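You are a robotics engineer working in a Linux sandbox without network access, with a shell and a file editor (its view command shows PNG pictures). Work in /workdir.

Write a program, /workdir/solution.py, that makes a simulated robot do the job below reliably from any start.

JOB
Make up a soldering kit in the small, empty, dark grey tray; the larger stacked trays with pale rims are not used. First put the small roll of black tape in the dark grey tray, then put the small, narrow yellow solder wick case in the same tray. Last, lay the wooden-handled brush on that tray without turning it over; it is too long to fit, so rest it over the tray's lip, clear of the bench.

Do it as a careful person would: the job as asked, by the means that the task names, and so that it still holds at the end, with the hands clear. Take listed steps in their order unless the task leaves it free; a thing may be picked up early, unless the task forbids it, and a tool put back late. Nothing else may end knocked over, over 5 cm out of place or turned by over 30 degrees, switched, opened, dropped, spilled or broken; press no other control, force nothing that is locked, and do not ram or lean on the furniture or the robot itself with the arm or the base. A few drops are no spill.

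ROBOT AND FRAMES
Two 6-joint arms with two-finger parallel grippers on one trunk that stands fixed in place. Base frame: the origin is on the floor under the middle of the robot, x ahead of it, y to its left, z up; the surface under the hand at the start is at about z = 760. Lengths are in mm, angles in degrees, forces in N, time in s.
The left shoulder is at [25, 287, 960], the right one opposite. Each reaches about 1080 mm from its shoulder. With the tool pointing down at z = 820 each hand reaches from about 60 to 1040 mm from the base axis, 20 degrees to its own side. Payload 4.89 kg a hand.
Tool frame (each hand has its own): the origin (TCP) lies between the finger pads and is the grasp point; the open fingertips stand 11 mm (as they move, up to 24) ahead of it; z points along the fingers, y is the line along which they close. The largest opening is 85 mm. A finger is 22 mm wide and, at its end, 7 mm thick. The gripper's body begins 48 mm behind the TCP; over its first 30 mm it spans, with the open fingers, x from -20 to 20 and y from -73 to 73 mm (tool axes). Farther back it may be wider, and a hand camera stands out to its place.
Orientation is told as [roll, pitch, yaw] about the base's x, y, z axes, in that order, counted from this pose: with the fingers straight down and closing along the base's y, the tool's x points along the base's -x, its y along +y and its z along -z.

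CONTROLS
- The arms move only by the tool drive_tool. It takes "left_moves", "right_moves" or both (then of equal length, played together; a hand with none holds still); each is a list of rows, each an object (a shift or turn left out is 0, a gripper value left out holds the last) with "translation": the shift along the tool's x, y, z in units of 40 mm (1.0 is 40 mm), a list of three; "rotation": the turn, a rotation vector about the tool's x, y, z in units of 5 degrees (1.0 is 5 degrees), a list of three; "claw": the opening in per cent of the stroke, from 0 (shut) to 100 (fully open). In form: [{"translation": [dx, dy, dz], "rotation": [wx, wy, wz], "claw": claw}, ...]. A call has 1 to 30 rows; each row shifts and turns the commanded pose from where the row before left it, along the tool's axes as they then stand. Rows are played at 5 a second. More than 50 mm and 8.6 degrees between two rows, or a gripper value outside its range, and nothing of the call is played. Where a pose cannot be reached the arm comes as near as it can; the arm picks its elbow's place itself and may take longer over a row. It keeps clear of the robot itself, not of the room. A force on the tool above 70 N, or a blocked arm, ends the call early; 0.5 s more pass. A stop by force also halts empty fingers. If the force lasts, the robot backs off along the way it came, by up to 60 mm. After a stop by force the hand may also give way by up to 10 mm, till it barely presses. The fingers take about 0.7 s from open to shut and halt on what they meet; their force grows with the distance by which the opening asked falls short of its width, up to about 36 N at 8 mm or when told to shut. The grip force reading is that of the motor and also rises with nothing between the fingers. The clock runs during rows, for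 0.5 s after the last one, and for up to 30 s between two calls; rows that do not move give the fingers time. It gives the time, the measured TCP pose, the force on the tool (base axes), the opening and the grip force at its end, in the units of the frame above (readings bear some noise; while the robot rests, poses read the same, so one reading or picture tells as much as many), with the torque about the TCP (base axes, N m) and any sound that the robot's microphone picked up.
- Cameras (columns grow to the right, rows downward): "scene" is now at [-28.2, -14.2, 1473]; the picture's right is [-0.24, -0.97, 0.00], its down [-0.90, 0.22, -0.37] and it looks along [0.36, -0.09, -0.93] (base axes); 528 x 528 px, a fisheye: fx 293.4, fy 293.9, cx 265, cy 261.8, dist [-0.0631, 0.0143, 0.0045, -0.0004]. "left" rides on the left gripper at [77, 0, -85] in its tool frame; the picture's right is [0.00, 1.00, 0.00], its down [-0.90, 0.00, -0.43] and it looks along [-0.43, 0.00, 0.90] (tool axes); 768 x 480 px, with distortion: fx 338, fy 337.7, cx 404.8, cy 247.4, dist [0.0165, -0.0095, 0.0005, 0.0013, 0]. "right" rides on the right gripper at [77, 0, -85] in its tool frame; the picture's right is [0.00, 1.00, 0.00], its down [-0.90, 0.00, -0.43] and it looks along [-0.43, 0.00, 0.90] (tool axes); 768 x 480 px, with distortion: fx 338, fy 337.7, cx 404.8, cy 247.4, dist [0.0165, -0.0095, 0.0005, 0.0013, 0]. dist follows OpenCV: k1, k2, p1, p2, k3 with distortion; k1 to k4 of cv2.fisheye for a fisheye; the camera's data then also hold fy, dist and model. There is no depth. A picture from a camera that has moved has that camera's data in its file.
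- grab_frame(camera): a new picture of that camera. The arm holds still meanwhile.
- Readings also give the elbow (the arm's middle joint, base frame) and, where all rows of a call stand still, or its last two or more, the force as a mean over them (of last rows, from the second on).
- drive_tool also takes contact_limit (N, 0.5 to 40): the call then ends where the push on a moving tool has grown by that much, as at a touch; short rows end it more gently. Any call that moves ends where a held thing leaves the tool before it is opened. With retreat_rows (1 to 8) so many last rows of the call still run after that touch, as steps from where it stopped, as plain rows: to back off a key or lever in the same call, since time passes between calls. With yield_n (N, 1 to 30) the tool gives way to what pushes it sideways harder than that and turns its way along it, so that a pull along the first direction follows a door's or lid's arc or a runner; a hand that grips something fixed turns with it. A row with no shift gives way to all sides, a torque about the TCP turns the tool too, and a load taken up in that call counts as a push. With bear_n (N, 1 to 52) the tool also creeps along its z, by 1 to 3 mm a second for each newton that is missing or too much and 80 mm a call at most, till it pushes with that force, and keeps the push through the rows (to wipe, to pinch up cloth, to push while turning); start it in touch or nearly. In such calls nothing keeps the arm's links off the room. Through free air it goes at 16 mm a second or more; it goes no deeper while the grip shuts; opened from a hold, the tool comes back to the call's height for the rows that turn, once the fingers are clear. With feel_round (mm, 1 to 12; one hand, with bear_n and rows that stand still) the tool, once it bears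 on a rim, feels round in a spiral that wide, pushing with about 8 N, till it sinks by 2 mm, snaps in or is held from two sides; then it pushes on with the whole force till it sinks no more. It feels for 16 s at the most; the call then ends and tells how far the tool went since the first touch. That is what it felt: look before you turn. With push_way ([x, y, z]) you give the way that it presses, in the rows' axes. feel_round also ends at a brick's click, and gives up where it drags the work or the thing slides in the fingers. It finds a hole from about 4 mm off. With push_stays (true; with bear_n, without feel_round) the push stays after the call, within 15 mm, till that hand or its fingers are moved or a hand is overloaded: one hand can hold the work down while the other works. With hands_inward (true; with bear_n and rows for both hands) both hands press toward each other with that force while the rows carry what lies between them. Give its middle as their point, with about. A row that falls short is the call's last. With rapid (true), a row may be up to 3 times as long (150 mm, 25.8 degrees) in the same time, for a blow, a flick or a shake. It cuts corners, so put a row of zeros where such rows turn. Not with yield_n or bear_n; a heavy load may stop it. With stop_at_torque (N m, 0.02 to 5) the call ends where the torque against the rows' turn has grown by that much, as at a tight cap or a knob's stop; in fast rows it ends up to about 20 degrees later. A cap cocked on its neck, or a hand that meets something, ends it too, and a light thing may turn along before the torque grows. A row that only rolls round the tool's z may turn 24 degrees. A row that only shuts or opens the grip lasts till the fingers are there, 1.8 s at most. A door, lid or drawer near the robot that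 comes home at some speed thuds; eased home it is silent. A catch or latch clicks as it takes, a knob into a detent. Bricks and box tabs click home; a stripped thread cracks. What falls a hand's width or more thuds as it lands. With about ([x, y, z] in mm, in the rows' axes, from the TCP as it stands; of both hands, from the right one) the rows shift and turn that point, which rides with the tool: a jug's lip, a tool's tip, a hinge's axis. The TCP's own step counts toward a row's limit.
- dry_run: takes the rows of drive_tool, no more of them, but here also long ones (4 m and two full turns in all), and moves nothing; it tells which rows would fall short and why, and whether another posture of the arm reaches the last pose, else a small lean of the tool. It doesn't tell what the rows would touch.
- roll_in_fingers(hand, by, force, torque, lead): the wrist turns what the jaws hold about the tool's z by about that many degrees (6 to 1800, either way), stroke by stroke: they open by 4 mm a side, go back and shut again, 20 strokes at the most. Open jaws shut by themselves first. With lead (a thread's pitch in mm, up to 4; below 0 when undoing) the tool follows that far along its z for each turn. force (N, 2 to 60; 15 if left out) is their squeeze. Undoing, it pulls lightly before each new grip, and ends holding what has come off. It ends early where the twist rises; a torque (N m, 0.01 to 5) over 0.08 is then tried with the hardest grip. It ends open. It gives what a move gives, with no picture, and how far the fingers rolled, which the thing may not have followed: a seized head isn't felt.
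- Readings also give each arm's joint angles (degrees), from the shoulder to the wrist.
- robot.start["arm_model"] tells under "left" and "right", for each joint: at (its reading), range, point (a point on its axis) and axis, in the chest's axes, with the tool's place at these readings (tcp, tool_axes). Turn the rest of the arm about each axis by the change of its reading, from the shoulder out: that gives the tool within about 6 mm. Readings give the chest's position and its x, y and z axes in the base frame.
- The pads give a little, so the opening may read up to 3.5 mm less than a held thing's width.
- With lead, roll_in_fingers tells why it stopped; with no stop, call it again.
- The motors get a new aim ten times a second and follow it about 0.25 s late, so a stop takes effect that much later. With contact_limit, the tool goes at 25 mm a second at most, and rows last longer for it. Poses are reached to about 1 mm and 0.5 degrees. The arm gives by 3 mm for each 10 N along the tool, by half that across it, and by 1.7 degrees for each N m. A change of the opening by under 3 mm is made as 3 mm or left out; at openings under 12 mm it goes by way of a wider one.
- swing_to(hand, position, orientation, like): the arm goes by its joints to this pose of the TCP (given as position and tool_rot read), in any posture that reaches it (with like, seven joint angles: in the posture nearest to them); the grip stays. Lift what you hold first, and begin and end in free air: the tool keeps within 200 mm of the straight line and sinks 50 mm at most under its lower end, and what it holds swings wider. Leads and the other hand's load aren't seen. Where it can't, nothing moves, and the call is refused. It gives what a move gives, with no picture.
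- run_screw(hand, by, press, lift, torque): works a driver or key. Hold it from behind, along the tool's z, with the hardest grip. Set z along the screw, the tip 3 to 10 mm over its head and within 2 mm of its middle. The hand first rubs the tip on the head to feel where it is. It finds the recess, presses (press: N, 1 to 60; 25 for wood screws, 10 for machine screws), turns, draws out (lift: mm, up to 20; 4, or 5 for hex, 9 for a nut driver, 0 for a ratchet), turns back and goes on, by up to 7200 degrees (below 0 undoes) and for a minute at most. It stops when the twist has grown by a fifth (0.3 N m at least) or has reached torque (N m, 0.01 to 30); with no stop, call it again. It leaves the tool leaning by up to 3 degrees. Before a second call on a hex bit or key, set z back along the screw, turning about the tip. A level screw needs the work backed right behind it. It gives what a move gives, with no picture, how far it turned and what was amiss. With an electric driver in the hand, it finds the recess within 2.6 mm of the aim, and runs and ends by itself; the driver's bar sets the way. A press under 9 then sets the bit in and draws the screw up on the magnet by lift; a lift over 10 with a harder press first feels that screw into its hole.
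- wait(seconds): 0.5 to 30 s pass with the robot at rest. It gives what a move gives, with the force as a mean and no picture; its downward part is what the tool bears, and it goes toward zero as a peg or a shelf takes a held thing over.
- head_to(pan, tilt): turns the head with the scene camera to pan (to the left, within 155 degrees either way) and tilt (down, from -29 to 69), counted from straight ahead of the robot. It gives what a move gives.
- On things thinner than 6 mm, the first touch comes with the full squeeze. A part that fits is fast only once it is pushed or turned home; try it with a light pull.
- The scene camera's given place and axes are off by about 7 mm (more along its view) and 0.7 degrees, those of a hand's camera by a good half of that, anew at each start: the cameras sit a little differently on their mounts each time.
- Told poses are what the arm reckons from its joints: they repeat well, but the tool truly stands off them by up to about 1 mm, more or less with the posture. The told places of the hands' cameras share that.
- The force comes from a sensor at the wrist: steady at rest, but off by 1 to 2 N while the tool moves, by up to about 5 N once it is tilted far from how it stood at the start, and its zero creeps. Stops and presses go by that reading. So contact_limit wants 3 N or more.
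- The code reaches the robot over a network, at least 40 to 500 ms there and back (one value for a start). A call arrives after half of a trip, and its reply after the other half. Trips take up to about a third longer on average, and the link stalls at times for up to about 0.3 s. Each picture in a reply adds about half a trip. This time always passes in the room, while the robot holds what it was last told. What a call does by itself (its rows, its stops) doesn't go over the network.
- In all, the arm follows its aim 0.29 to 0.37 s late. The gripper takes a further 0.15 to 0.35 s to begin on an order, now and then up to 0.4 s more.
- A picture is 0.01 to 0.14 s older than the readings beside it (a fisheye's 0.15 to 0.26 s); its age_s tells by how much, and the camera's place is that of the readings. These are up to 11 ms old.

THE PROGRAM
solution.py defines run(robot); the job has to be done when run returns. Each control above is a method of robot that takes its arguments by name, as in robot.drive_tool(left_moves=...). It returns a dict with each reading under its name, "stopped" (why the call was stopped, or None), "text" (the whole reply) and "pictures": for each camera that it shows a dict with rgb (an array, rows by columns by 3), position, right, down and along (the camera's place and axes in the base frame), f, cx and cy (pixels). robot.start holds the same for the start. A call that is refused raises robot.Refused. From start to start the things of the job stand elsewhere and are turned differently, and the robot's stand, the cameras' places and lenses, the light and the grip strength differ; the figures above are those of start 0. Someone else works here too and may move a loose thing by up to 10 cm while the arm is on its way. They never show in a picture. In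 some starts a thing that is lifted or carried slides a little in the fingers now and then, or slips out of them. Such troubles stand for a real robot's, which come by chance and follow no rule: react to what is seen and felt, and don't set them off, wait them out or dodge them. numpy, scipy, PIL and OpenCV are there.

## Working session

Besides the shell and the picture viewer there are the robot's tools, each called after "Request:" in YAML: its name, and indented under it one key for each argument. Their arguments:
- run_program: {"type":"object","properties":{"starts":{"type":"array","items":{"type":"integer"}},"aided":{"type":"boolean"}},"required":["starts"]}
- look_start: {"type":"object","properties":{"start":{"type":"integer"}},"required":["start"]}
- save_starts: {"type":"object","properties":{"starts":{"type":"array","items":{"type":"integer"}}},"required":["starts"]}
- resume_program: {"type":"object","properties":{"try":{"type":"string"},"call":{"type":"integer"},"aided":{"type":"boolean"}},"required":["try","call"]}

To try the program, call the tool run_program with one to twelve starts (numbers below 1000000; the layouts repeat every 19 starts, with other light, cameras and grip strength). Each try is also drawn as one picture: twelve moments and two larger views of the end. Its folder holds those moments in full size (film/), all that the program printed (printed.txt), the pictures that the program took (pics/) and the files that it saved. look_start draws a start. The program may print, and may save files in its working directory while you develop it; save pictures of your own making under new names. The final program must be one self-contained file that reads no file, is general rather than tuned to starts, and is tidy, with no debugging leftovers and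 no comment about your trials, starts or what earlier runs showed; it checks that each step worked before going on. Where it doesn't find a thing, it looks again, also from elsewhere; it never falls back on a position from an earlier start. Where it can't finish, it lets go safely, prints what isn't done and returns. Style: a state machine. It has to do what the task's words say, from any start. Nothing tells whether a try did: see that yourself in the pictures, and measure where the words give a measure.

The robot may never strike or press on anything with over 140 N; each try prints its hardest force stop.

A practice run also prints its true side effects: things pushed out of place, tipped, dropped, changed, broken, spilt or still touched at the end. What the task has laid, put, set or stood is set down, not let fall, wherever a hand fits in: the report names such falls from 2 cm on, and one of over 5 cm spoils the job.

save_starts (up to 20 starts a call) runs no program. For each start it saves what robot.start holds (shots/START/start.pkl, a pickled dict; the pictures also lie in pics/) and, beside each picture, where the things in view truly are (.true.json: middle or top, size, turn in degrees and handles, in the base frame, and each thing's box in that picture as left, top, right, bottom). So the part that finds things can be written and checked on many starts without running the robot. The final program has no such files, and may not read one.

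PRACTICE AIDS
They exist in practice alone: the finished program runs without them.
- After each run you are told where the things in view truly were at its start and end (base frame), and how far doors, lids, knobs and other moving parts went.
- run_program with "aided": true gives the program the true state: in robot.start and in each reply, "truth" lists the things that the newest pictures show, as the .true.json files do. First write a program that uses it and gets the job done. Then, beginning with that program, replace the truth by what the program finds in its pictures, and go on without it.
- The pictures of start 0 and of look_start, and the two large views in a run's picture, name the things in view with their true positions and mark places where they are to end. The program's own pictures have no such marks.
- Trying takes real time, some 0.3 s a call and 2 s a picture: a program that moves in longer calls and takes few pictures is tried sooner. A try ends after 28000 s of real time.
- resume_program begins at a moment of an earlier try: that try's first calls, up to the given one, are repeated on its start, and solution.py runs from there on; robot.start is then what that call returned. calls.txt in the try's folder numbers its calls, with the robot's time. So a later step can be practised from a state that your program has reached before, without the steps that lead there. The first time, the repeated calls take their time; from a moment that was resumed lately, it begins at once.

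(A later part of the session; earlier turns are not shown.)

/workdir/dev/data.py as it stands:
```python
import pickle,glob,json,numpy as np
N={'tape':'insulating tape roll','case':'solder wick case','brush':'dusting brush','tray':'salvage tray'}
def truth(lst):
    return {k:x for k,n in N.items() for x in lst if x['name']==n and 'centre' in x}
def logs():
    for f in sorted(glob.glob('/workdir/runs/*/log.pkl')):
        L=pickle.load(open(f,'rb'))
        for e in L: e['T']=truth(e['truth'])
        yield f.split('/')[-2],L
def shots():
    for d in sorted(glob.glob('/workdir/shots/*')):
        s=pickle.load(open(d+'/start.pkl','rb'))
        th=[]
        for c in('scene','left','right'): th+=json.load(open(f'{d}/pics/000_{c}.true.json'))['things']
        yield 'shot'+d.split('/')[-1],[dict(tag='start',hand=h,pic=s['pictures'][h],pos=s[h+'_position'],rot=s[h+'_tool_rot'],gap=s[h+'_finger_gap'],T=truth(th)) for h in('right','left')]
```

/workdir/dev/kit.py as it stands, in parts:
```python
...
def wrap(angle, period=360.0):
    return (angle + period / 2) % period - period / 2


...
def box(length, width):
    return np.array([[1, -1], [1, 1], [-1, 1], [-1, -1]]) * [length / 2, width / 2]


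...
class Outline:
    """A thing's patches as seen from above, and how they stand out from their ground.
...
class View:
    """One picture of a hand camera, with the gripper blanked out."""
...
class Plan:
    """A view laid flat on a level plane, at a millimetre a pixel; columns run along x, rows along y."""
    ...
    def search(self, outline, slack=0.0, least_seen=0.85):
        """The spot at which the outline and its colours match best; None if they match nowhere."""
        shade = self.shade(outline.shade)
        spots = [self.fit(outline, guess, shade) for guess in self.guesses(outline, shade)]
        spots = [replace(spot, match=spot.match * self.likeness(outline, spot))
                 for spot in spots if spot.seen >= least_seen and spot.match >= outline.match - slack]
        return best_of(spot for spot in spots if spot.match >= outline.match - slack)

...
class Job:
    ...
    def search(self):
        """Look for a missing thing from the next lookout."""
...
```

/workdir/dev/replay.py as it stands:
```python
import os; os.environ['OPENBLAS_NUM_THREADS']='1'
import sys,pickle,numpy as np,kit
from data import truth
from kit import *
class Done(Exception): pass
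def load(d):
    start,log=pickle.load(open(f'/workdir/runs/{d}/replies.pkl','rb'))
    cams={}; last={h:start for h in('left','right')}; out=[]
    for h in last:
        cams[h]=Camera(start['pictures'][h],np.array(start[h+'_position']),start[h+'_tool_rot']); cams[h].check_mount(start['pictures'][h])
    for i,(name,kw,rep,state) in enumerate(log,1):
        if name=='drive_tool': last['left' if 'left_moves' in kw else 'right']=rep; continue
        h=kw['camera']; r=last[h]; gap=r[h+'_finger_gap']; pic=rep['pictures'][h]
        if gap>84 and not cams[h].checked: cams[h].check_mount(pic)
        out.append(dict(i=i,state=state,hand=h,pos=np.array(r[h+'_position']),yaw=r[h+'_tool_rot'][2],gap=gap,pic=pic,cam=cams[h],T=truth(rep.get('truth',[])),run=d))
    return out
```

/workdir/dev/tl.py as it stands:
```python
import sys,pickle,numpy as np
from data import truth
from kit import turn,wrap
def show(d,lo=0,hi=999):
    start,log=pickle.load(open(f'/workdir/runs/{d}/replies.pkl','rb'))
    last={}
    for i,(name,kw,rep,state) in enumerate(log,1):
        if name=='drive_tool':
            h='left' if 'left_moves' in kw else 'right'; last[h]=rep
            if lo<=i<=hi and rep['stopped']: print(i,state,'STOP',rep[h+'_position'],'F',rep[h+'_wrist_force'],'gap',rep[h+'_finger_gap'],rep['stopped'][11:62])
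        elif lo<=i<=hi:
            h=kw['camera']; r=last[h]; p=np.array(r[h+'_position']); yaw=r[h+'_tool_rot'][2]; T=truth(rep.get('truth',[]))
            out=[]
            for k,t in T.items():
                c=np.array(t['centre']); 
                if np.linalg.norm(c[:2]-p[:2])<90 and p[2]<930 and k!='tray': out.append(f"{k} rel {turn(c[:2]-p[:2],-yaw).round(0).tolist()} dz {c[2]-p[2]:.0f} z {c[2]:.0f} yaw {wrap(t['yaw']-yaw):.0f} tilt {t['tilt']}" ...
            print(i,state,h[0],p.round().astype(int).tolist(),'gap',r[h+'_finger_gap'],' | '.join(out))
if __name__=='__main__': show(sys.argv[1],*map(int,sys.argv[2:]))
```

```bash
cd /workdir/dev && for s in 50 53 55; do echo == $s; cat ../runs/006_start$s/printed.txt | head -20; head -30 ../runs/006_start$s/trace.txt; python tl.py 006_start$s 0 45; done
```

```text
== 50
DROP the tape [ 20. -32.] -8
the tape slipped out of the fingers; looking again
the tape is not seen where it was; looking again
the tape: NOT DONE
the solder wick case: NOT DONE
the brush: NOT DONE
stopped early: the tape was not found
5 survey -> INSPECT dark  r [ 450.  -300.2 1100.5] 0.2 gap 85.2 ('spot', [582.8, -123.6], 168, 760, 1.0, 1.0) None cal True cpu 7.2
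7 inspect -> LOCATE tape r [ 582.9 -123.3  939.7] -12.2 gap 85.2 ('spot', [504.8, -356.0], 0, 760, 1.0, 1.0) None cal True cpu 0.9
9 locate -> REACH tape r [ 505.7 -357.1  939.3] -35.0 gap 85.2 ('spot', [506.2, -354.3], 0, 760, 1.0, 1.0) None cal True cpu 0.5
16 reach -> GRIP tape r [ 506.7 -354.8  784. ] -34.9 gap 54.0 ('spot', [506.7, -354.6], 0, 760, 1.0, 1.0) None cal True cpu 0.1
18 grip -> CARRY tape r [ 506.7 -354.7  819.8] -34.9 gap 34.8 ('spot', [506.7, -354.6], 0, 760, 1.0, 1.0) ('held', -0.1) cal True cpu 0.0
21 carry -> LOCATE tape r [569.3 -90.2 940.3] -19.7 gap 54.9 ('spot', [569.1, -90.7], -20, 760, 0.0, 0.0) None cal True cpu 0.0
23 locate -> SEARCH tape r [568.7 -91.3 939.8] -9.1 gap 84.9 ('spot', [569.1, -90.7], -20, 760, 0.0, 0.0) None cal True cpu 0.2
25 search -> SEARCH tape r [ 600.4  -79.4 1019.8] 0.3 gap 84.9 ('spot', [569.1, -90.7], -20, 760, 0.0, 0.0) None cal True cpu 0.9
27 search -> SEARCH tape r [ 499.8  -19.9 1099.4] -0.3 gap 84.9 ('spot', [569.1, -90.7], -20, 760, 0.0, 0.0) None cal True cpu 0.5
29 search -> SEARCH tape r [ 380.6 -149.9 1020.1] 0.2 gap 84.9 ('spot', [569.1, -90.7], -20, 760, 0.0, 0.0) None cal True cpu 0.8
31 search -> LOCATE tape r [ 559.6 -331.  1020.6] 0.1 gap 84.9 ('spot', [567.4, -104.8], 0, 764, 1.0, 0.69) None cal True cpu 0.8
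33 locate -> SEARCH tape r [ 568.2 -104.7  939.3] -10.6 gap 84.9 ('spot', [567.4, -104.8], 0, 764, 1.0, 0.69) None cal True cpu 0.2
35 search -> LOCATE tape r [ 449.6 -300.2 1100. ] -0.2 gap 84.9 ('spot', [568.6, -104.6], 0, 764, 0.9, 0.75) None cal True cpu 0.8
37 locate -> SEARCH tape r [ 567.6 -104.1  939.2] -10.1 gap 84.9 ('spot', [568.6, -104.6], 0, 764, 0.9, 0.75) None cal True cpu 0.2
39 search -> SEARCH tape r [ 380.9  150.7 1020.3] -0.1 gap 84.9 ('spot', [568.6, -104.6], 0, 764, 0.9, 0.75) None cal True cpu 0.8
42 search -> LOCATE tape l [ 520.3  250.  1018.9] 0.0 gap 85.2 ('spot', [567.4, -118.6], 0, 764, 0.96, 1.0) None cal True cpu 0.5
44 locate -> SEARCH tape l [ 567.  -118.5  940.3] -11.6 gap 85.2 ('spot', [567.4, -118.6], 0, 764, 0.96, 1.0) None cal True cpu 0.1
47 search -> LOCATE tape r [ 400.6 -420.2 1019.9] -0.1 gap 84.9 ('spot', [570.5, -104.6], 0, 764, 1.0, 0.62) None cal True cpu 1.0
49 locate -> SEARCH tape r [ 569.5 -104.5  940. ] -9.9 gap 84.9 ('spot', [570.5, -104.6], 0, 764, 1.0, 0.62) None cal True cpu 0.2
52 search -> LOCATE tape l [ 450.1  299.8 1099.7] 0.1 gap 85.2 ('spot', [568.2, -118.3], 0, 764, 0.95, 1.0) None cal True cpu 0.5
54 locate -> SEARCH tape l [ 567.5 -118.8  941. ] -11.8 gap 85.2 ('spot', [568.2, -118.3], 0, 764, 0.95, 1.0) None cal True cpu 0.2
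56 search -> SEARCH tape l [ 421.1  431.4 1018.3] 0.0 gap 85.2 ('spot', [568.2, -118.3], 0, 764, 0.95, 1.0) None cal True cpu 0.8
58 search -> LOCATE tape l [ 598.6  -80.8 1019.4] 0.0 gap 85.2 ('spot', [568.0, -106.6], 0, 764, 0.65, 1.0) None cal True cpu 1.0
60 locate -> REACH tape l [ 568.9 -106.1  939.6] -10.6 gap 85.2 ('spot', [568.7, -109.1], 0, 764, 0.49, 1.0) None cal True cpu 1.2
65 reach -> INSPECT dark  l [ 568.4 -108.7  940.1] -85.9 gap 54.3 ('spot', [583.1, -125.7], 168, 760, 1.0, 1.0) None cal True cpu 0.1
67 inspect -> LOCATE tape l [ 582.7 -126.   939.9] -12.1 gap 85.2 ('spot', [568.7, -109.1], 0, 764, 0.49, 1.0) None cal True cpu 0.8
69 locate -> SEARCH tape l [ 569.6 -109.   939.8] -11.1 gap 85.2 ('spot', [568.7, -109.1], 0, 764, 0.49, 1.0) None cal True cpu 0.2
71 search -> LOCATE tape l [ 598.7  -80.  1019.7] 0.0 gap 85.2 ('spot', [568.0, -107.3], 0, 764, 0.63, 1.0) None cal True cpu 0.9
73 locate -> SEARCH tape l [ 568.6 -107.4  940.2] -10.8 gap 85.2 ('spot', [568.0, -107.3], 0, 764, 0.63, 1.0) None cal True cpu 0.2
75 search -> SEARCH tape l [ 500.2  -19.8 1100.5] 0.3 gap 85.2 ('spot', [568.0, -107.3], 0, 764, 0.63, 1.0) None cal True cpu 0.5
2 survey l [450, 299, 1101] gap 85.2 
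4 survey r [450, -300, 1100] gap 85.2 
7 inspect r [583, -123, 940] gap 85.2 
9 locate r [506, -357, 939] gap 85.2 
13 reach r [506, -354, 808] gap 54.0 tape rel [2.0, -1.0] dz -40 z 768 yaw -105 tilt 0 | case rel [-58.0, 65.0] dz -44 z 764 yaw 123 tilt 0
23 locate r [569, -91, 940] gap 84.9 
25 search r [600, -79, 1020] gap 84.9 
27 search r [500, -20, 1099] gap 84.9 
29 search r [381, -150, 1020] gap 84.9 
31 search r [560, -331, 1021] gap 84.9 
33 locate r [568, -105, 939] gap 84.9 
35 search r [450, -300, 1100] gap 84.9 
37 locate r [568, -104, 939] gap 84.9 
39 search r [381, 151, 1020] gap 84.9 
42 search l [520, 250, 1019] gap 85.2 
44 locate l [567, -118, 940] gap 85.2 
== 53
DROP the tape [-27. -50.] -58
the tape slipped out of the fingers; looking again
the tape is not seen where it was; looking again
the tape was not between the fingers; looking again
the tape: NOT DONE
the solder wick case: NOT DONE
the brush: NOT DONE
stopped early: the tape was not found
5 survey -> INSPECT dark  r [ 450.  -300.6 1099.3] 0.0 gap 85.2 ('spot', [524.8, -14.2], 160, 760, 1.0, 1.0) None cal True cpu 8.8
7 inspect -> LOCATE tape r [524.6 -13.8 940.2] -1.6 gap 85.2 ('spot', [443.2, -309.0], 0, 760, 0.95, 1.0) None cal True cpu 0.7
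9 locate -> REACH tape r [ 443.6 -309.4  940.2] -34.7 gap 85.2 ('spot', [444.6, -308.0], 0, 760, 0.94, 1.0) None cal True cpu 0.6
16 reach -> GRIP tape r [ 445.2 -309.1  784. ] -4.6 gap 54.5 ('spot', [445.3, -308.7], 0, 760, 1.0, 1.0) None cal True cpu 0.1
18 grip -> CARRY tape r [ 445.4 -309.1  819.7] -4.8 gap 35.3 ('spot', [445.3, -308.7], 0, 760, 1.0, 1.0) ('held', -0.8) cal True cpu 0.0
21 carry -> LOCATE tape r [566.9  27.7 940. ] -78.4 gap 55.2 ('spot', [565.9, 28.2], -78, 760, 0.0, 0.0) None cal True cpu 0.0
23 locate -> REACH tape r [565.5  27.8 940.3] 2.9 gap 85.2 ('spot', [568.8, 37.2], 0, 760, 0.88, 1.0) None cal True cpu 0.7
28 reach -> LOCATE tape r [569.7  36.9 940.2] -26.0 gap 55.2 ('spot', [568.8, 37.2], 0, 760, 0.88, 1.0) None cal True cpu 0.1
30 locate -> REACH tape r [569.2  36.5 940.3] 3.4 gap 85.2 ('spot', [568.5, 37.2], 0, 760, 0.87, 1.0) None cal True cpu 0.6
37 reach -> GRIP tape r [571.5  36.5 783.9] -11.0 gap 55.2 ('spot', [571.7, 36.4], 0, 760, 0.87, 1.0) None cal True cpu 0.1
40 grip -> LOCATE tape r [571.8  36.2 935.7] -10.9 gap 54.7 ('spot', [571.7, 36.4], 0, 760, 0.87, 1.0) None cal True cpu 0.0
42 locate -> SEARCH tape r [572.   35.9 939.9] 3.5 gap 84.7 ('spot', [571.7, 36.4], 0, 760, 0.87, 1.0) None cal True cpu 0.1
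44 search -> SEARCH tape r [ 499.5  -19.5 1099.8] 0.1 gap 84.7 ('spot', [571.7, 36.4], 0, 760, 0.87, 1.0) None cal True cpu 0.4
46 search -> SEARCH tape r [ 600.   -81.1 1020.3] 0.1 gap 84.7 ('spot', [571.7, 36.4], 0, 760, 0.87, 1.0) None cal True cpu 0.8
49 search -> SEARCH tape l [ 520.1  249.8 1018.6] 0.0 gap 85.2 ('spot', [571.7, 36.4], 0, 760, 0.87, 1.0) None cal True cpu 0.8
51 search -> SEARCH tape l [ 380.   150.5 1020.5] 0.0 gap 85.2 ('spot', [571.7, 36.4], 0, 760, 0.87, 1.0) None cal True cpu 0.8
53 search -> SEARCH tape l [ 379.7 -150.6 1019.7] 0.0 gap 85.2 ('spot', [571.7, 36.4], 0, 760, 0.87, 1.0) None cal True cpu 0.4
55 search -> SEARCH tape l [ 449.9  300.4 1099. ] 0.0 gap 85.2 ('spot', [571.7, 36.4], 0, 760, 0.87, 1.0) None cal True cpu 0.5
58 search -> SEARCH tape r [ 451.5 -299.9 1100.4] -0.5 gap 84.7 ('spot', [571.7, 36.4], 0, 760, 0.87, 1.0) None cal True cpu 0.6
60 search -> SEARCH tape r [ 559.5 -329.8 1019.8] 0.0 gap 84.7 ('spot', [571.7, 36.4], 0, 760, 0.87, 1.0) None cal True cpu 0.8
63 search -> SEARCH tape l [ 419.5  429.9 1019.5] 0.0 gap 85.2 ('spot', [571.7, 36.4], 0, 760, 0.87, 1.0) None cal True cpu 0.9
66 search -> SEARCH tape r [ 400.  -420.  1020.2] 0.2 gap 84.7 ('spot', [571.7, 36.4], 0, 760, 0.87, 1.0) None cal True cpu 0.9
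68 search -> SEARCH tape r [ 501.   -19.4 1100.3] -0.4 gap 84.7 ('spot', [571.7, 36.4], 0, 760, 0.87, 1.0) None cal True cpu 0.9
70 search -> SEARCH tape r [ 600.3  -80.2 1020.6] 0.2 gap 84.7 ('spot', [571.7, 36.4], 0, 760, 0.87, 1.0) None cal True cpu 0.9
73 search -> SEARCH tape l [ 519.6  249.9 1019.5] 0.0 gap 85.2 ('spot', [571.7, 36.4], 0, 760, 0.87, 1.0) None cal True cpu 0.9
75 search -> SEARCH tape l [ 380.3  150.3 1019.8] 0.0 gap 85.2 ('spot', [571.7, 36.4], 0, 760, 0.87, 1.0) None cal True cpu 0.8
77 search -> SEARCH tape l [ 380.3 -150.6 1020.3] 0.0 gap 85.2 ('spot', [571.7, 36.4], 0, 760, 0.87, 1.0) None cal True cpu 0.8
79 search -> SEARCH tape l [ 450.5  300.8 1098.7] 0.0 gap 85.2 ('spot', [571.7, 36.4], 0, 760, 0.87, 1.0) None cal True cpu 0.9
82 search -> SEARCH tape r [ 450.4 -301.2 1098.6] -0.4 gap 84.7 ('spot', [571.7, 36.4], 0, 760, 0.87, 1.0) None cal True cpu 0.8
84 search -> SEARCH tape r [ 560.8 -329.5 1020.9] 0.1 gap 84.7 ('spot', [571.7, 36.4], 0, 760, 0.87, 1.0) None cal True cpu 0.3
2 survey l [450, 300, 1100] gap 85.2 
4 survey r [450, -301, 1099] gap 85.2 
7 inspect r [525, -14, 940] gap 85.2 
9 locate r [444, -309, 940] gap 85.2 
13 reach r [444, -308, 808] gap 54.5 tape rel [2.0, 0.0] dz -40 z 768 yaw -64 tilt 0
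23 locate r [566, 28, 940] gap 85.2 
27 reach r [569, 37, 811] gap 55.2 tape rel [-1.0, 0.0] dz -35 z 776 yaw -145 tilt 32
30 locate r [569, 36, 940] gap 85.2 
34 reach r [568, 37, 811] gap 55.2 tape rel [-1.0, 1.0] dz -35 z 776 yaw -160 tilt 32
42 locate r [572, 36, 940] gap 84.7 
44 search r [500, -20, 1100] gap 84.7 
== 55
DROP the tape [ 21. -49.] -26
the tape slipped out of the fingers; looking again
the tape: NOT DONE
the solder wick case: NOT DONE
the brush: NOT DONE
stopped early: the tape was not found
5 survey -> INSPECT dark  r [ 449.9 -299.9 1099.8] 0.0 gap 85.1 ('spot', [515.8, -82.9], 172, 760, 1.0, 1.0) None cal False cpu 8.1
7 inspect -> LOCATE tape r [515.6 -83.  939.8] -8.8 gap 85.1 ('spot', [513.7, -223.2], 0, 760, 1.0, 1.0) None cal True cpu 1.4
9 locate -> REACH tape r [ 512.5 -223.6  940. ] -23.9 gap 85.1 ('spot', [518.0, -220.7], 0, 760, 1.0, 1.0) None cal True cpu 1.1
16 reach -> GRIP tape r [ 519.1 -220.6  783.3] -23.0 gap 54.0 ('spot', [519.2, -220.7], 0, 760, 1.0, 1.0) None cal True cpu 0.1
18 grip -> CARRY tape r [ 519.5 -220.6  819.2] -23.1 gap 35.5 ('spot', [519.2, -220.7], 0, 760, 1.0, 1.0) ('held', 0.0) cal True cpu 0.0
21 carry -> LOCATE tape r [501.  -30.  940.2] -33.7 gap 54.4 ('spot', [501.4, -29.2], -34, 760, 0.0, 0.0) None cal True cpu 0.0
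23 locate -> SEARCH tape r [501.3 -29.3 939.7] -3.6 gap 85.1 ('spot', [501.4, -29.2], -34, 760, 0.0, 0.0) None cal True cpu 0.1
25 search -> SEARCH tape r [ 499.3  -19.6 1100.3] 0.2 gap 85.1 ('spot', [501.4, -29.2], -34, 760, 0.0, 0.0) None cal True cpu 0.4
27 search -> SEARCH tape r [ 600.   -80.7 1020.1] 0.3 gap 85.1 ('spot', [501.4, -29.2], -34, 760, 0.0, 0.0) None cal True cpu 0.8
29 search -> SEARCH tape r [ 379.7 -148.2 1019.9] -0.3 gap 85.1 ('spot', [501.4, -29.2], -34, 760, 0.0, 0.0) None cal True cpu 0.4
31 search -> SEARCH tape r [ 380.1  150.1 1020.4] -0.3 gap 85.1 ('spot', [501.4, -29.2], -34, 760, 0.0, 0.0) None cal True cpu 0.7
33 search -> SEARCH tape r [ 451.6 -300.2 1099. ] 0.4 gap 85.1 ('spot', [501.4, -29.2], -34, 760, 0.0, 0.0) None cal True cpu 0.9
36 search -> SEARCH tape l [ 518.5  249.4 1019.4] 0.0 gap 85.1 ('spot', [501.4, -29.2], -34, 760, 0.0, 0.0) None cal True cpu 0.8
39 search -> SEARCH tape r [ 559.8 -330.9 1019.1] -0.2 gap 85.1 ('spot', [501.4, -29.2], -34, 760, 0.0, 0.0) None cal True cpu 0.7
42 search -> SEARCH tape l [ 449.6  300.4 1099.7] 0.0 gap 85.1 ('spot', [501.4, -29.2], -34, 760, 0.0, 0.0) None cal True cpu 0.8
45 search -> SEARCH tape r [ 399.1 -419.3 1020.1] 0.3 gap 85.1 ('spot', [501.4, -29.2], -34, 760, 0.0, 0.0) None cal True cpu 0.7
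48 search -> SEARCH tape l [ 419.8  430.2 1019.5] 0.0 gap 85.1 ('spot', [501.4, -29.2], -34, 760, 0.0, 0.0) None cal True cpu 0.9
50 search -> SEARCH tape l [ 499.1  -20.5 1099.7] 0.0 gap 85.1 ('spot', [501.4, -29.2], -34, 760, 0.0, 0.0) None cal True cpu 0.7
52 search -> SEARCH tape l [ 600.3  -80.3 1019.2] 0.0 gap 85.1 ('spot', [501.4, -29.2], -34, 760, 0.0, 0.0) None cal True cpu 0.7
54 search -> LOCATE tape l [ 379.7 -149.7 1020.6] 0.1 gap 85.1 ('spot', [500.0, -19.3], 0, 760, 0.68, 0.94) None cal True cpu 0.5
56 locate -> SEARCH tape l [500.8 -19.8 939.5] -2.3 gap 85.1 ('spot', [500.0, -19.3], 0, 760, 0.68, 0.94) None cal True cpu 0.2
58 search -> SEARCH tape l [ 380.3  150.5 1019.9] -0.3 gap 85.1 ('spot', [500.0, -19.3], 0, 760, 0.68, 0.94) None cal True cpu 0.5
61 search -> SEARCH tape r [ 449.7 -300.5 1099.6] 0.0 gap 85.1 ('spot', [500.0, -19.3], 0, 760, 0.68, 0.94) None cal True cpu 0.9
64 search -> SEARCH tape l [ 520.2  249.6 1021. ] 0.2 gap 85.1 ('spot', [500.0, -19.3], 0, 760, 0.68, 0.94) None cal True cpu 0.5
67 search -> SEARCH tape r [ 559.7 -329.5 1019.8] 0.0 gap 85.1 ('spot', [500.0, -19.3], 0, 760, 0.68, 0.94) None cal True cpu 0.8
70 search -> SEARCH tape l [ 450.9  300.3 1098.6] 0.3 gap 85.1 ('spot', [500.0, -19.3], 0, 760, 0.68, 0.94) None cal True cpu 0.7
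73 search -> SEARCH tape r [ 399.8 -420.5 1019.9] 0.0 gap 85.1 ('spot', [500.0, -19.3], 0, 760, 0.68, 0.94) None cal True cpu 0.7
76 search -> SEARCH tape l [ 420.2  429.7 1019.9] -0.2 gap 85.1 ('spot', [500.0, -19.3], 0, 760, 0.68, 0.94) None cal True cpu 0.7
76 search -> FINISH tape l [ 420.2  429.7 1019.9] -0.2 gap 85.1 ('spot', [500.0, -19.3], 0, 760, 0.68, 0.94) None cal True cpu 0.0
77 finish -> END tape l [ 279.8  479.4 1100.7] 0.3 gap 85.1 ('spot', [500.0, -19.3], 0, 760, 0.68, 0.94) None cal True cpu 0.0
2 survey l [450, 300, 1100] gap 85.1 
4 survey r [450, -300, 1100] gap 85.1 
7 inspect r [516, -83, 940] gap 85.1 
9 locate r [512, -224, 940] gap 85.1 
13 reach r [519, -220, 811] gap 54.0 tape rel [1.0, 0.0] dz -43 z 768 yaw -62 tilt 0
23 locate r [501, -29, 940] gap 85.1 
25 search r [499, -20, 1100] gap 85.1 
27 search r [600, -81, 1020] gap 85.1 
29 search r [380, -148, 1020] gap 85.1 
31 search r [380, 150, 1020] gap 85.1 
33 search r [452, -300, 1099] gap 85.1 
36 search l [518, 249, 1019] gap 85.1 
39 search r [560, -331, 1019] gap 85.1 
42 search l [450, 300, 1100] gap 85.1 
45 search r [399, -419, 1020] gap 85.1 
```

```bash
cd /workdir/dev && python - <<'E'
import pickle,numpy as np
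from PIL import Image,ImageDraw
from replay import load
W=Image.new('RGB',(1536,1440))
k=0
for d,idx in (('006_start50',(23,33)),('006_start53',(23,42)),('006_start55',(23,56))):
    P={p['i']:p for p in load(d)}
    for j,i in enumerate(idx):
        p=P[i]; im=Image.fromarray(p['pic']['rgb'])
        im=im.crop((204,100,604,350)).resize((768,480),Image.LANCZOS)
        ImageDraw.Draw(im).text((4,4),f"{d} {i} {p['T'].get('tape')}",fill=(255,0,0))
        print(d,i,p['T'].get('tape'),p['T'].get('tray'))
        W.paste(im,(768*j,480*k))
    k+=1
W.save('z.png')
E
```

```text
006_start50 23 {'name': 'insulating tape roll', 'centre': [566.0, -111.0, 781.0], 'size': [36.0, 34.0, 16.0], 'yaw': 165.0, 'tilt': 90, 'foot_top_z': [759.0, 804.0]} {'name': 'salvage tray', 'centre': [585.0, -127.0, 768.0], 'size': [130.0, 90.0, 16.0], 'yaw': 168.0, 'tilt': 0, 'foot_top_z': [760.0, 776.0]}
006_start50 33 {'name': 'insulating tape roll', 'centre': [566.0, -111.0, 781.0], 'size': [36.0, 34.0, 16.0], 'yaw': 165.0, 'tilt': 90, 'foot_top_z': [759.0, 804.0]} {'name': 'salvage tray', 'centre': [585.0, -127.0, 768.0], 'size': [130.0, 90.0, 16.0], 'yaw': 168.0, 'tilt': 0, 'foot_top_z': [760.0, 776.0]}
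006_start53 23 {'name': 'insulating tape roll', 'centre': [568.0, 38.0, 776.0], 'size': [36.0, 34.0, 16.0], 'yaw': -171.0, 'tilt': 32, 'foot_top_z': [756.0, 796.0]} {'name': 'salvage tray', 'centre': [525.0, -10.0, 768.0], 'size': [130.0, 90.0, 16.0], 'yaw': 160.0, 'tilt': 0, 'foot_top_z': [760.0, 776.0]}
006_start53 42 {'name': 'insulating tape roll', 'centre': [571.0, 40.0, 777.0], 'size': [36.0, 34.0, 16.0], 'yaw': 170.0, 'tilt': 90, 'foot_top_z': [753.0, 802.0]} {'name': 'salvage tray', 'centre': [532.0, -7.0, 768.0], 'size': [130.0, 90.0, 16.0], 'yaw': 169.0, 'tilt': 0, 'foot_top_z': [760.0, 776.0]}
006_start55 23 {'name': 'insulating tape roll', 'centre': [496.0, -18.0, 777.0], 'size': [36.0, 34.0, 16.0], 'yaw': 167.0, 'tilt': 90, 'foot_top_z': [755.0, 800.0]} {'name': 'salvage tray', 'centre': [518.0, -81.0, 768.0], 'size': [130.0, 90.0, 16.0], 'yaw': 173.0, 'tilt': 0, 'foot_top_z': [760.0, 776.0]}
006_start55 56 {'name': 'insulating tape roll', 'centre': [496.0, -18.0, 777.0], 'size': [36.0, 34.0, 16.0], 'yaw': 167.0, 'tilt': 90, 'foot_top_z': [755.0, 800.0]} {'name': 'salvage tray', 'centre': [518.0, -81.0, 768.0], 'size': [130.0, 90.0, 16.0], 'yaw': 173.0, 'tilt': 0, 'foot_top_z': [760.0, 776.0]}
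```

View /workdir/dev/z.png

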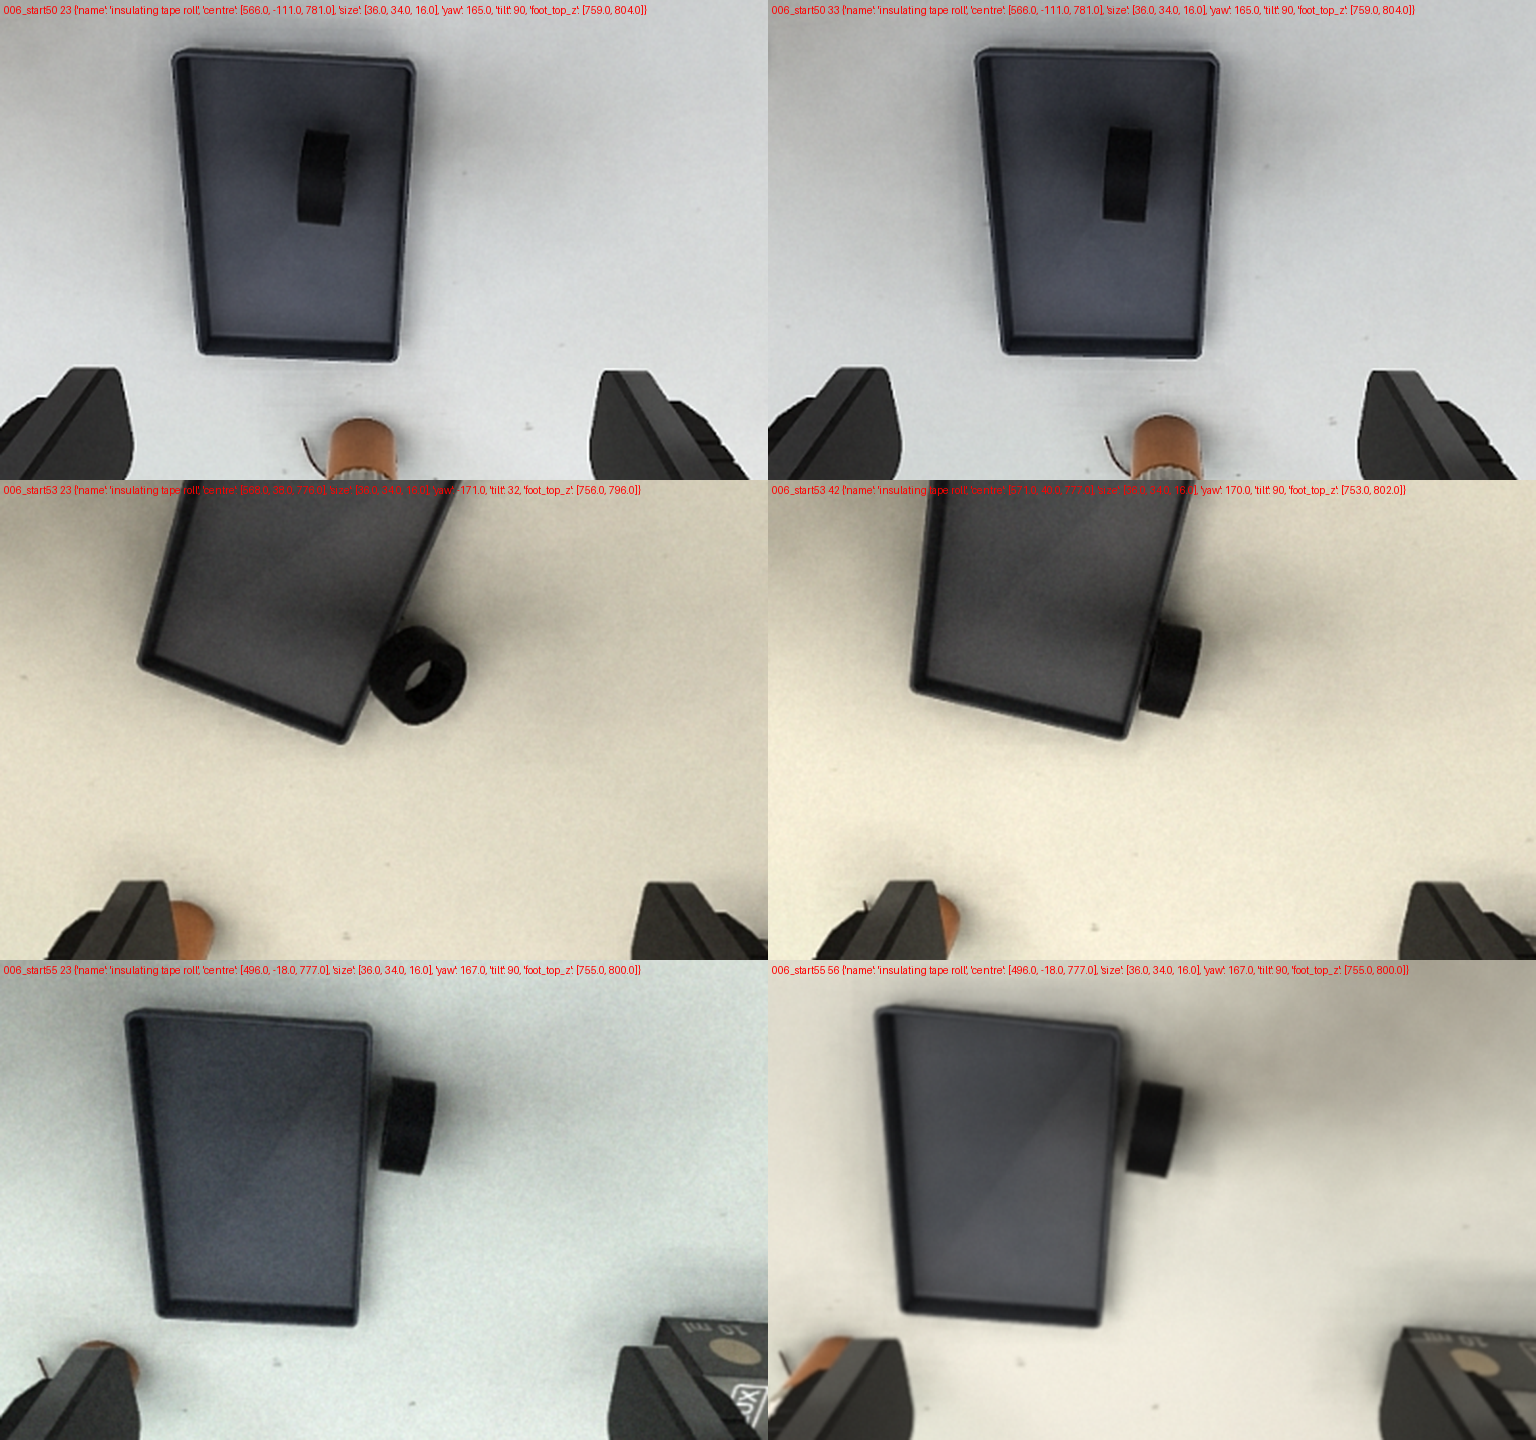

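```bash
cd /workdir/dev && cat > ev7.py <<'E'
from replay import *
import glob
cands={'a':Outline([box(16,35)],(17,17),180,"dark",0.25,match=0.5,dark=0.3,yellow=(-.25,.25)),
'b':Outline([box(16,34)],(10,25),180,"dark",0.25,match=0.5,dark=0.3,yellow=(-.25,.25)),
'c':Outline([box(16,33)],(6,29),180,"dark",0.25,match=0.5,dark=0.3,yellow=(-.25,.25)),
'd':Outline([box(16,33)],(8,27),180,"dark",0.4,match=0.5,dark=0.5,yellow=(-.25,.25))}
for d in sys.argv[1:]:
    n=0
    for p in load(d):
        T=p['T']
        if 'tray' not in T or 'tape' not in T or abs(p['pos'][2]-940)>5: continue
        tr=np.array(T['tray']['centre'][:2]); t=T['tape']
        if np.linalg.norm(tr-p['pos'][:2])>130: continue
        n+=1
        if n>7: break
        plan=Plan(View(p['cam'],p['pic'],p['gap']),tr,130)
        out=[]
        for k,o in cands.items():
            s=plan.search(o)
            out.append(f"{k}: "+(f"{s.match:.2f} e{np.linalg.norm(s.xy-t['centre'][:2]):.0f} y{wrap(s.yaw+90-t['yaw'],180):.0f}" if s else '-'))
        print(d,p['i'],t['tilt'],' | '.join(out))
E
python ev7.py 006_start50 006_start53 006_start55 006_start42 005_start21
```

```text
Traceback (most recent call last):
  File "/workdir/dev/ev7.py", line 19, in <module>
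    s=plan.search(o)
  File "/workdir/dev/kit.py", line 378, in search
    spots = [self.fit(outline, guess, shade) for guess in self.guesses(outline, shade)]
                                                          ~~~~~~~~~~~~^^^^^^^^^^^^^^^^
  File "/workdir/dev/kit.py", line 350, in guesses
    sides[side] += np.fmin(np.fmax(shifted(point - reach) - shifted(point + reach), 0), 1)
                                   ~~~~~~~~~~~~~~~~~~~~~~~^~~~~~~~~~~~~~~~~~~~~~~~
ValueError: operands could not be broadcast together with shapes (131,131) (129,131) 
```

```bash
cd /workdir/dev && sed -i 's/box(16,35)/box(35,16)/;s/box(16,34)/box(34,16)/;s/box(16,33)/box(33,16)/g;s/s.yaw+90-/s.yaw-/' ev7.py && python ev7.py 006_start50 006_start53 006_start55 006_start42 005_start21
```

```text
006_start50 7 0 a: 0.55 e291 y-78 | b: - | c: - | d: -
006_start50 23 90 a: 1.00 e1 y-1 | b: 1.00 e1 y0 | c: 0.99 e2 y0 | d: 1.00 e1 y0
006_start50 33 90 a: 1.00 e0 y-1 | b: 1.00 e1 y0 | c: 1.00 e2 y-1 | d: 1.00 e1 y-1
006_start50 37 90 a: 1.00 e0 y-1 | b: 1.00 e1 y0 | c: 1.00 e3 y-1 | d: 1.00 e1 y-1
006_start50 44 90 a: 1.00 e3 y0 | b: 1.00 e2 y-1 | c: 0.95 e2 y-1 | d: 1.00 e2 y-1
006_start50 49 90 a: 1.00 e0 y-1 | b: 1.00 e1 y0 | c: 1.00 e3 y-1 | d: 1.00 e1 y-1
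006_start50 54 90 a: 1.00 e3 y-0 | b: 1.00 e2 y-1 | c: 0.98 e2 y-1 | d: 1.00 e2 y-1
006_start53 7 0 a: 0.60 e334 y-22 | b: - | c: - | d: -
006_start53 23 32 a: 0.83 e8 y-47 | b: 0.76 e13 y-29 | c: 0.56 e7 y64 | d: 0.59 e13 y-29
006_start53 30 32 a: 0.80 e8 y-42 | b: 0.73 e13 y-30 | c: 0.68 e15 y-33 | d: 0.65 e15 y-33
006_start53 42 90 a: 0.71 e15 y53 | b: 1.00 e2 y0 | c: 0.99 e3 y1 | d: 0.98 e2 y-0
006_start55 7 0 a: 0.50 e105 y-79 | b: - | c: 0.82 e94 y-6 | d: 0.66 e93 y1
006_start55 23 90 a: 1.00 e1 y1 | b: 1.00 e2 y0 | c: 1.00 e3 y-1 | d: 1.00 e2 y0
006_start55 56 90 a: 1.00 e1 y0 | b: 1.00 e1 y-1 | c: 0.98 e2 y0 | d: 1.00 e1 y-0
006_start42 7 0 a: 0.60 e453 y-86 | b: - | c: - | d: -
006_start42 24 180 a: 0.69 e15 y89 | b: 0.74 e12 y82 | c: 0.67 e11 y84 | d: 0.58 e12 y76
006_start42 26 180 a: 0.70 e17 y1 | b: 0.73 e16 y-1 | c: 0.68 e15 y-0 | d: 0.58 e15 y-1
006_start42 33 180 a: 0.74 e15 y89 | b: 0.59 e14 y-4 | c: 0.53 e13 y-3 | d: -
006_start42 57 180 a: 0.66 e14 y81 | b: 0.65 e10 y-1 | c: 0.51 e9 y-2 | d: 0.52 e9 y87
006_start42 59 180 a: 0.66 e15 y90 | b: 0.71 e10 y-0 | c: 0.51 e8 y-0 | d: 0.54 e9 y87
006_start42 79 180 a: 0.65 e15 y-89 | b: 0.58 e14 y-1 | c: 0.57 e13 y-5 | d: 0.52 e14 y-1
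```

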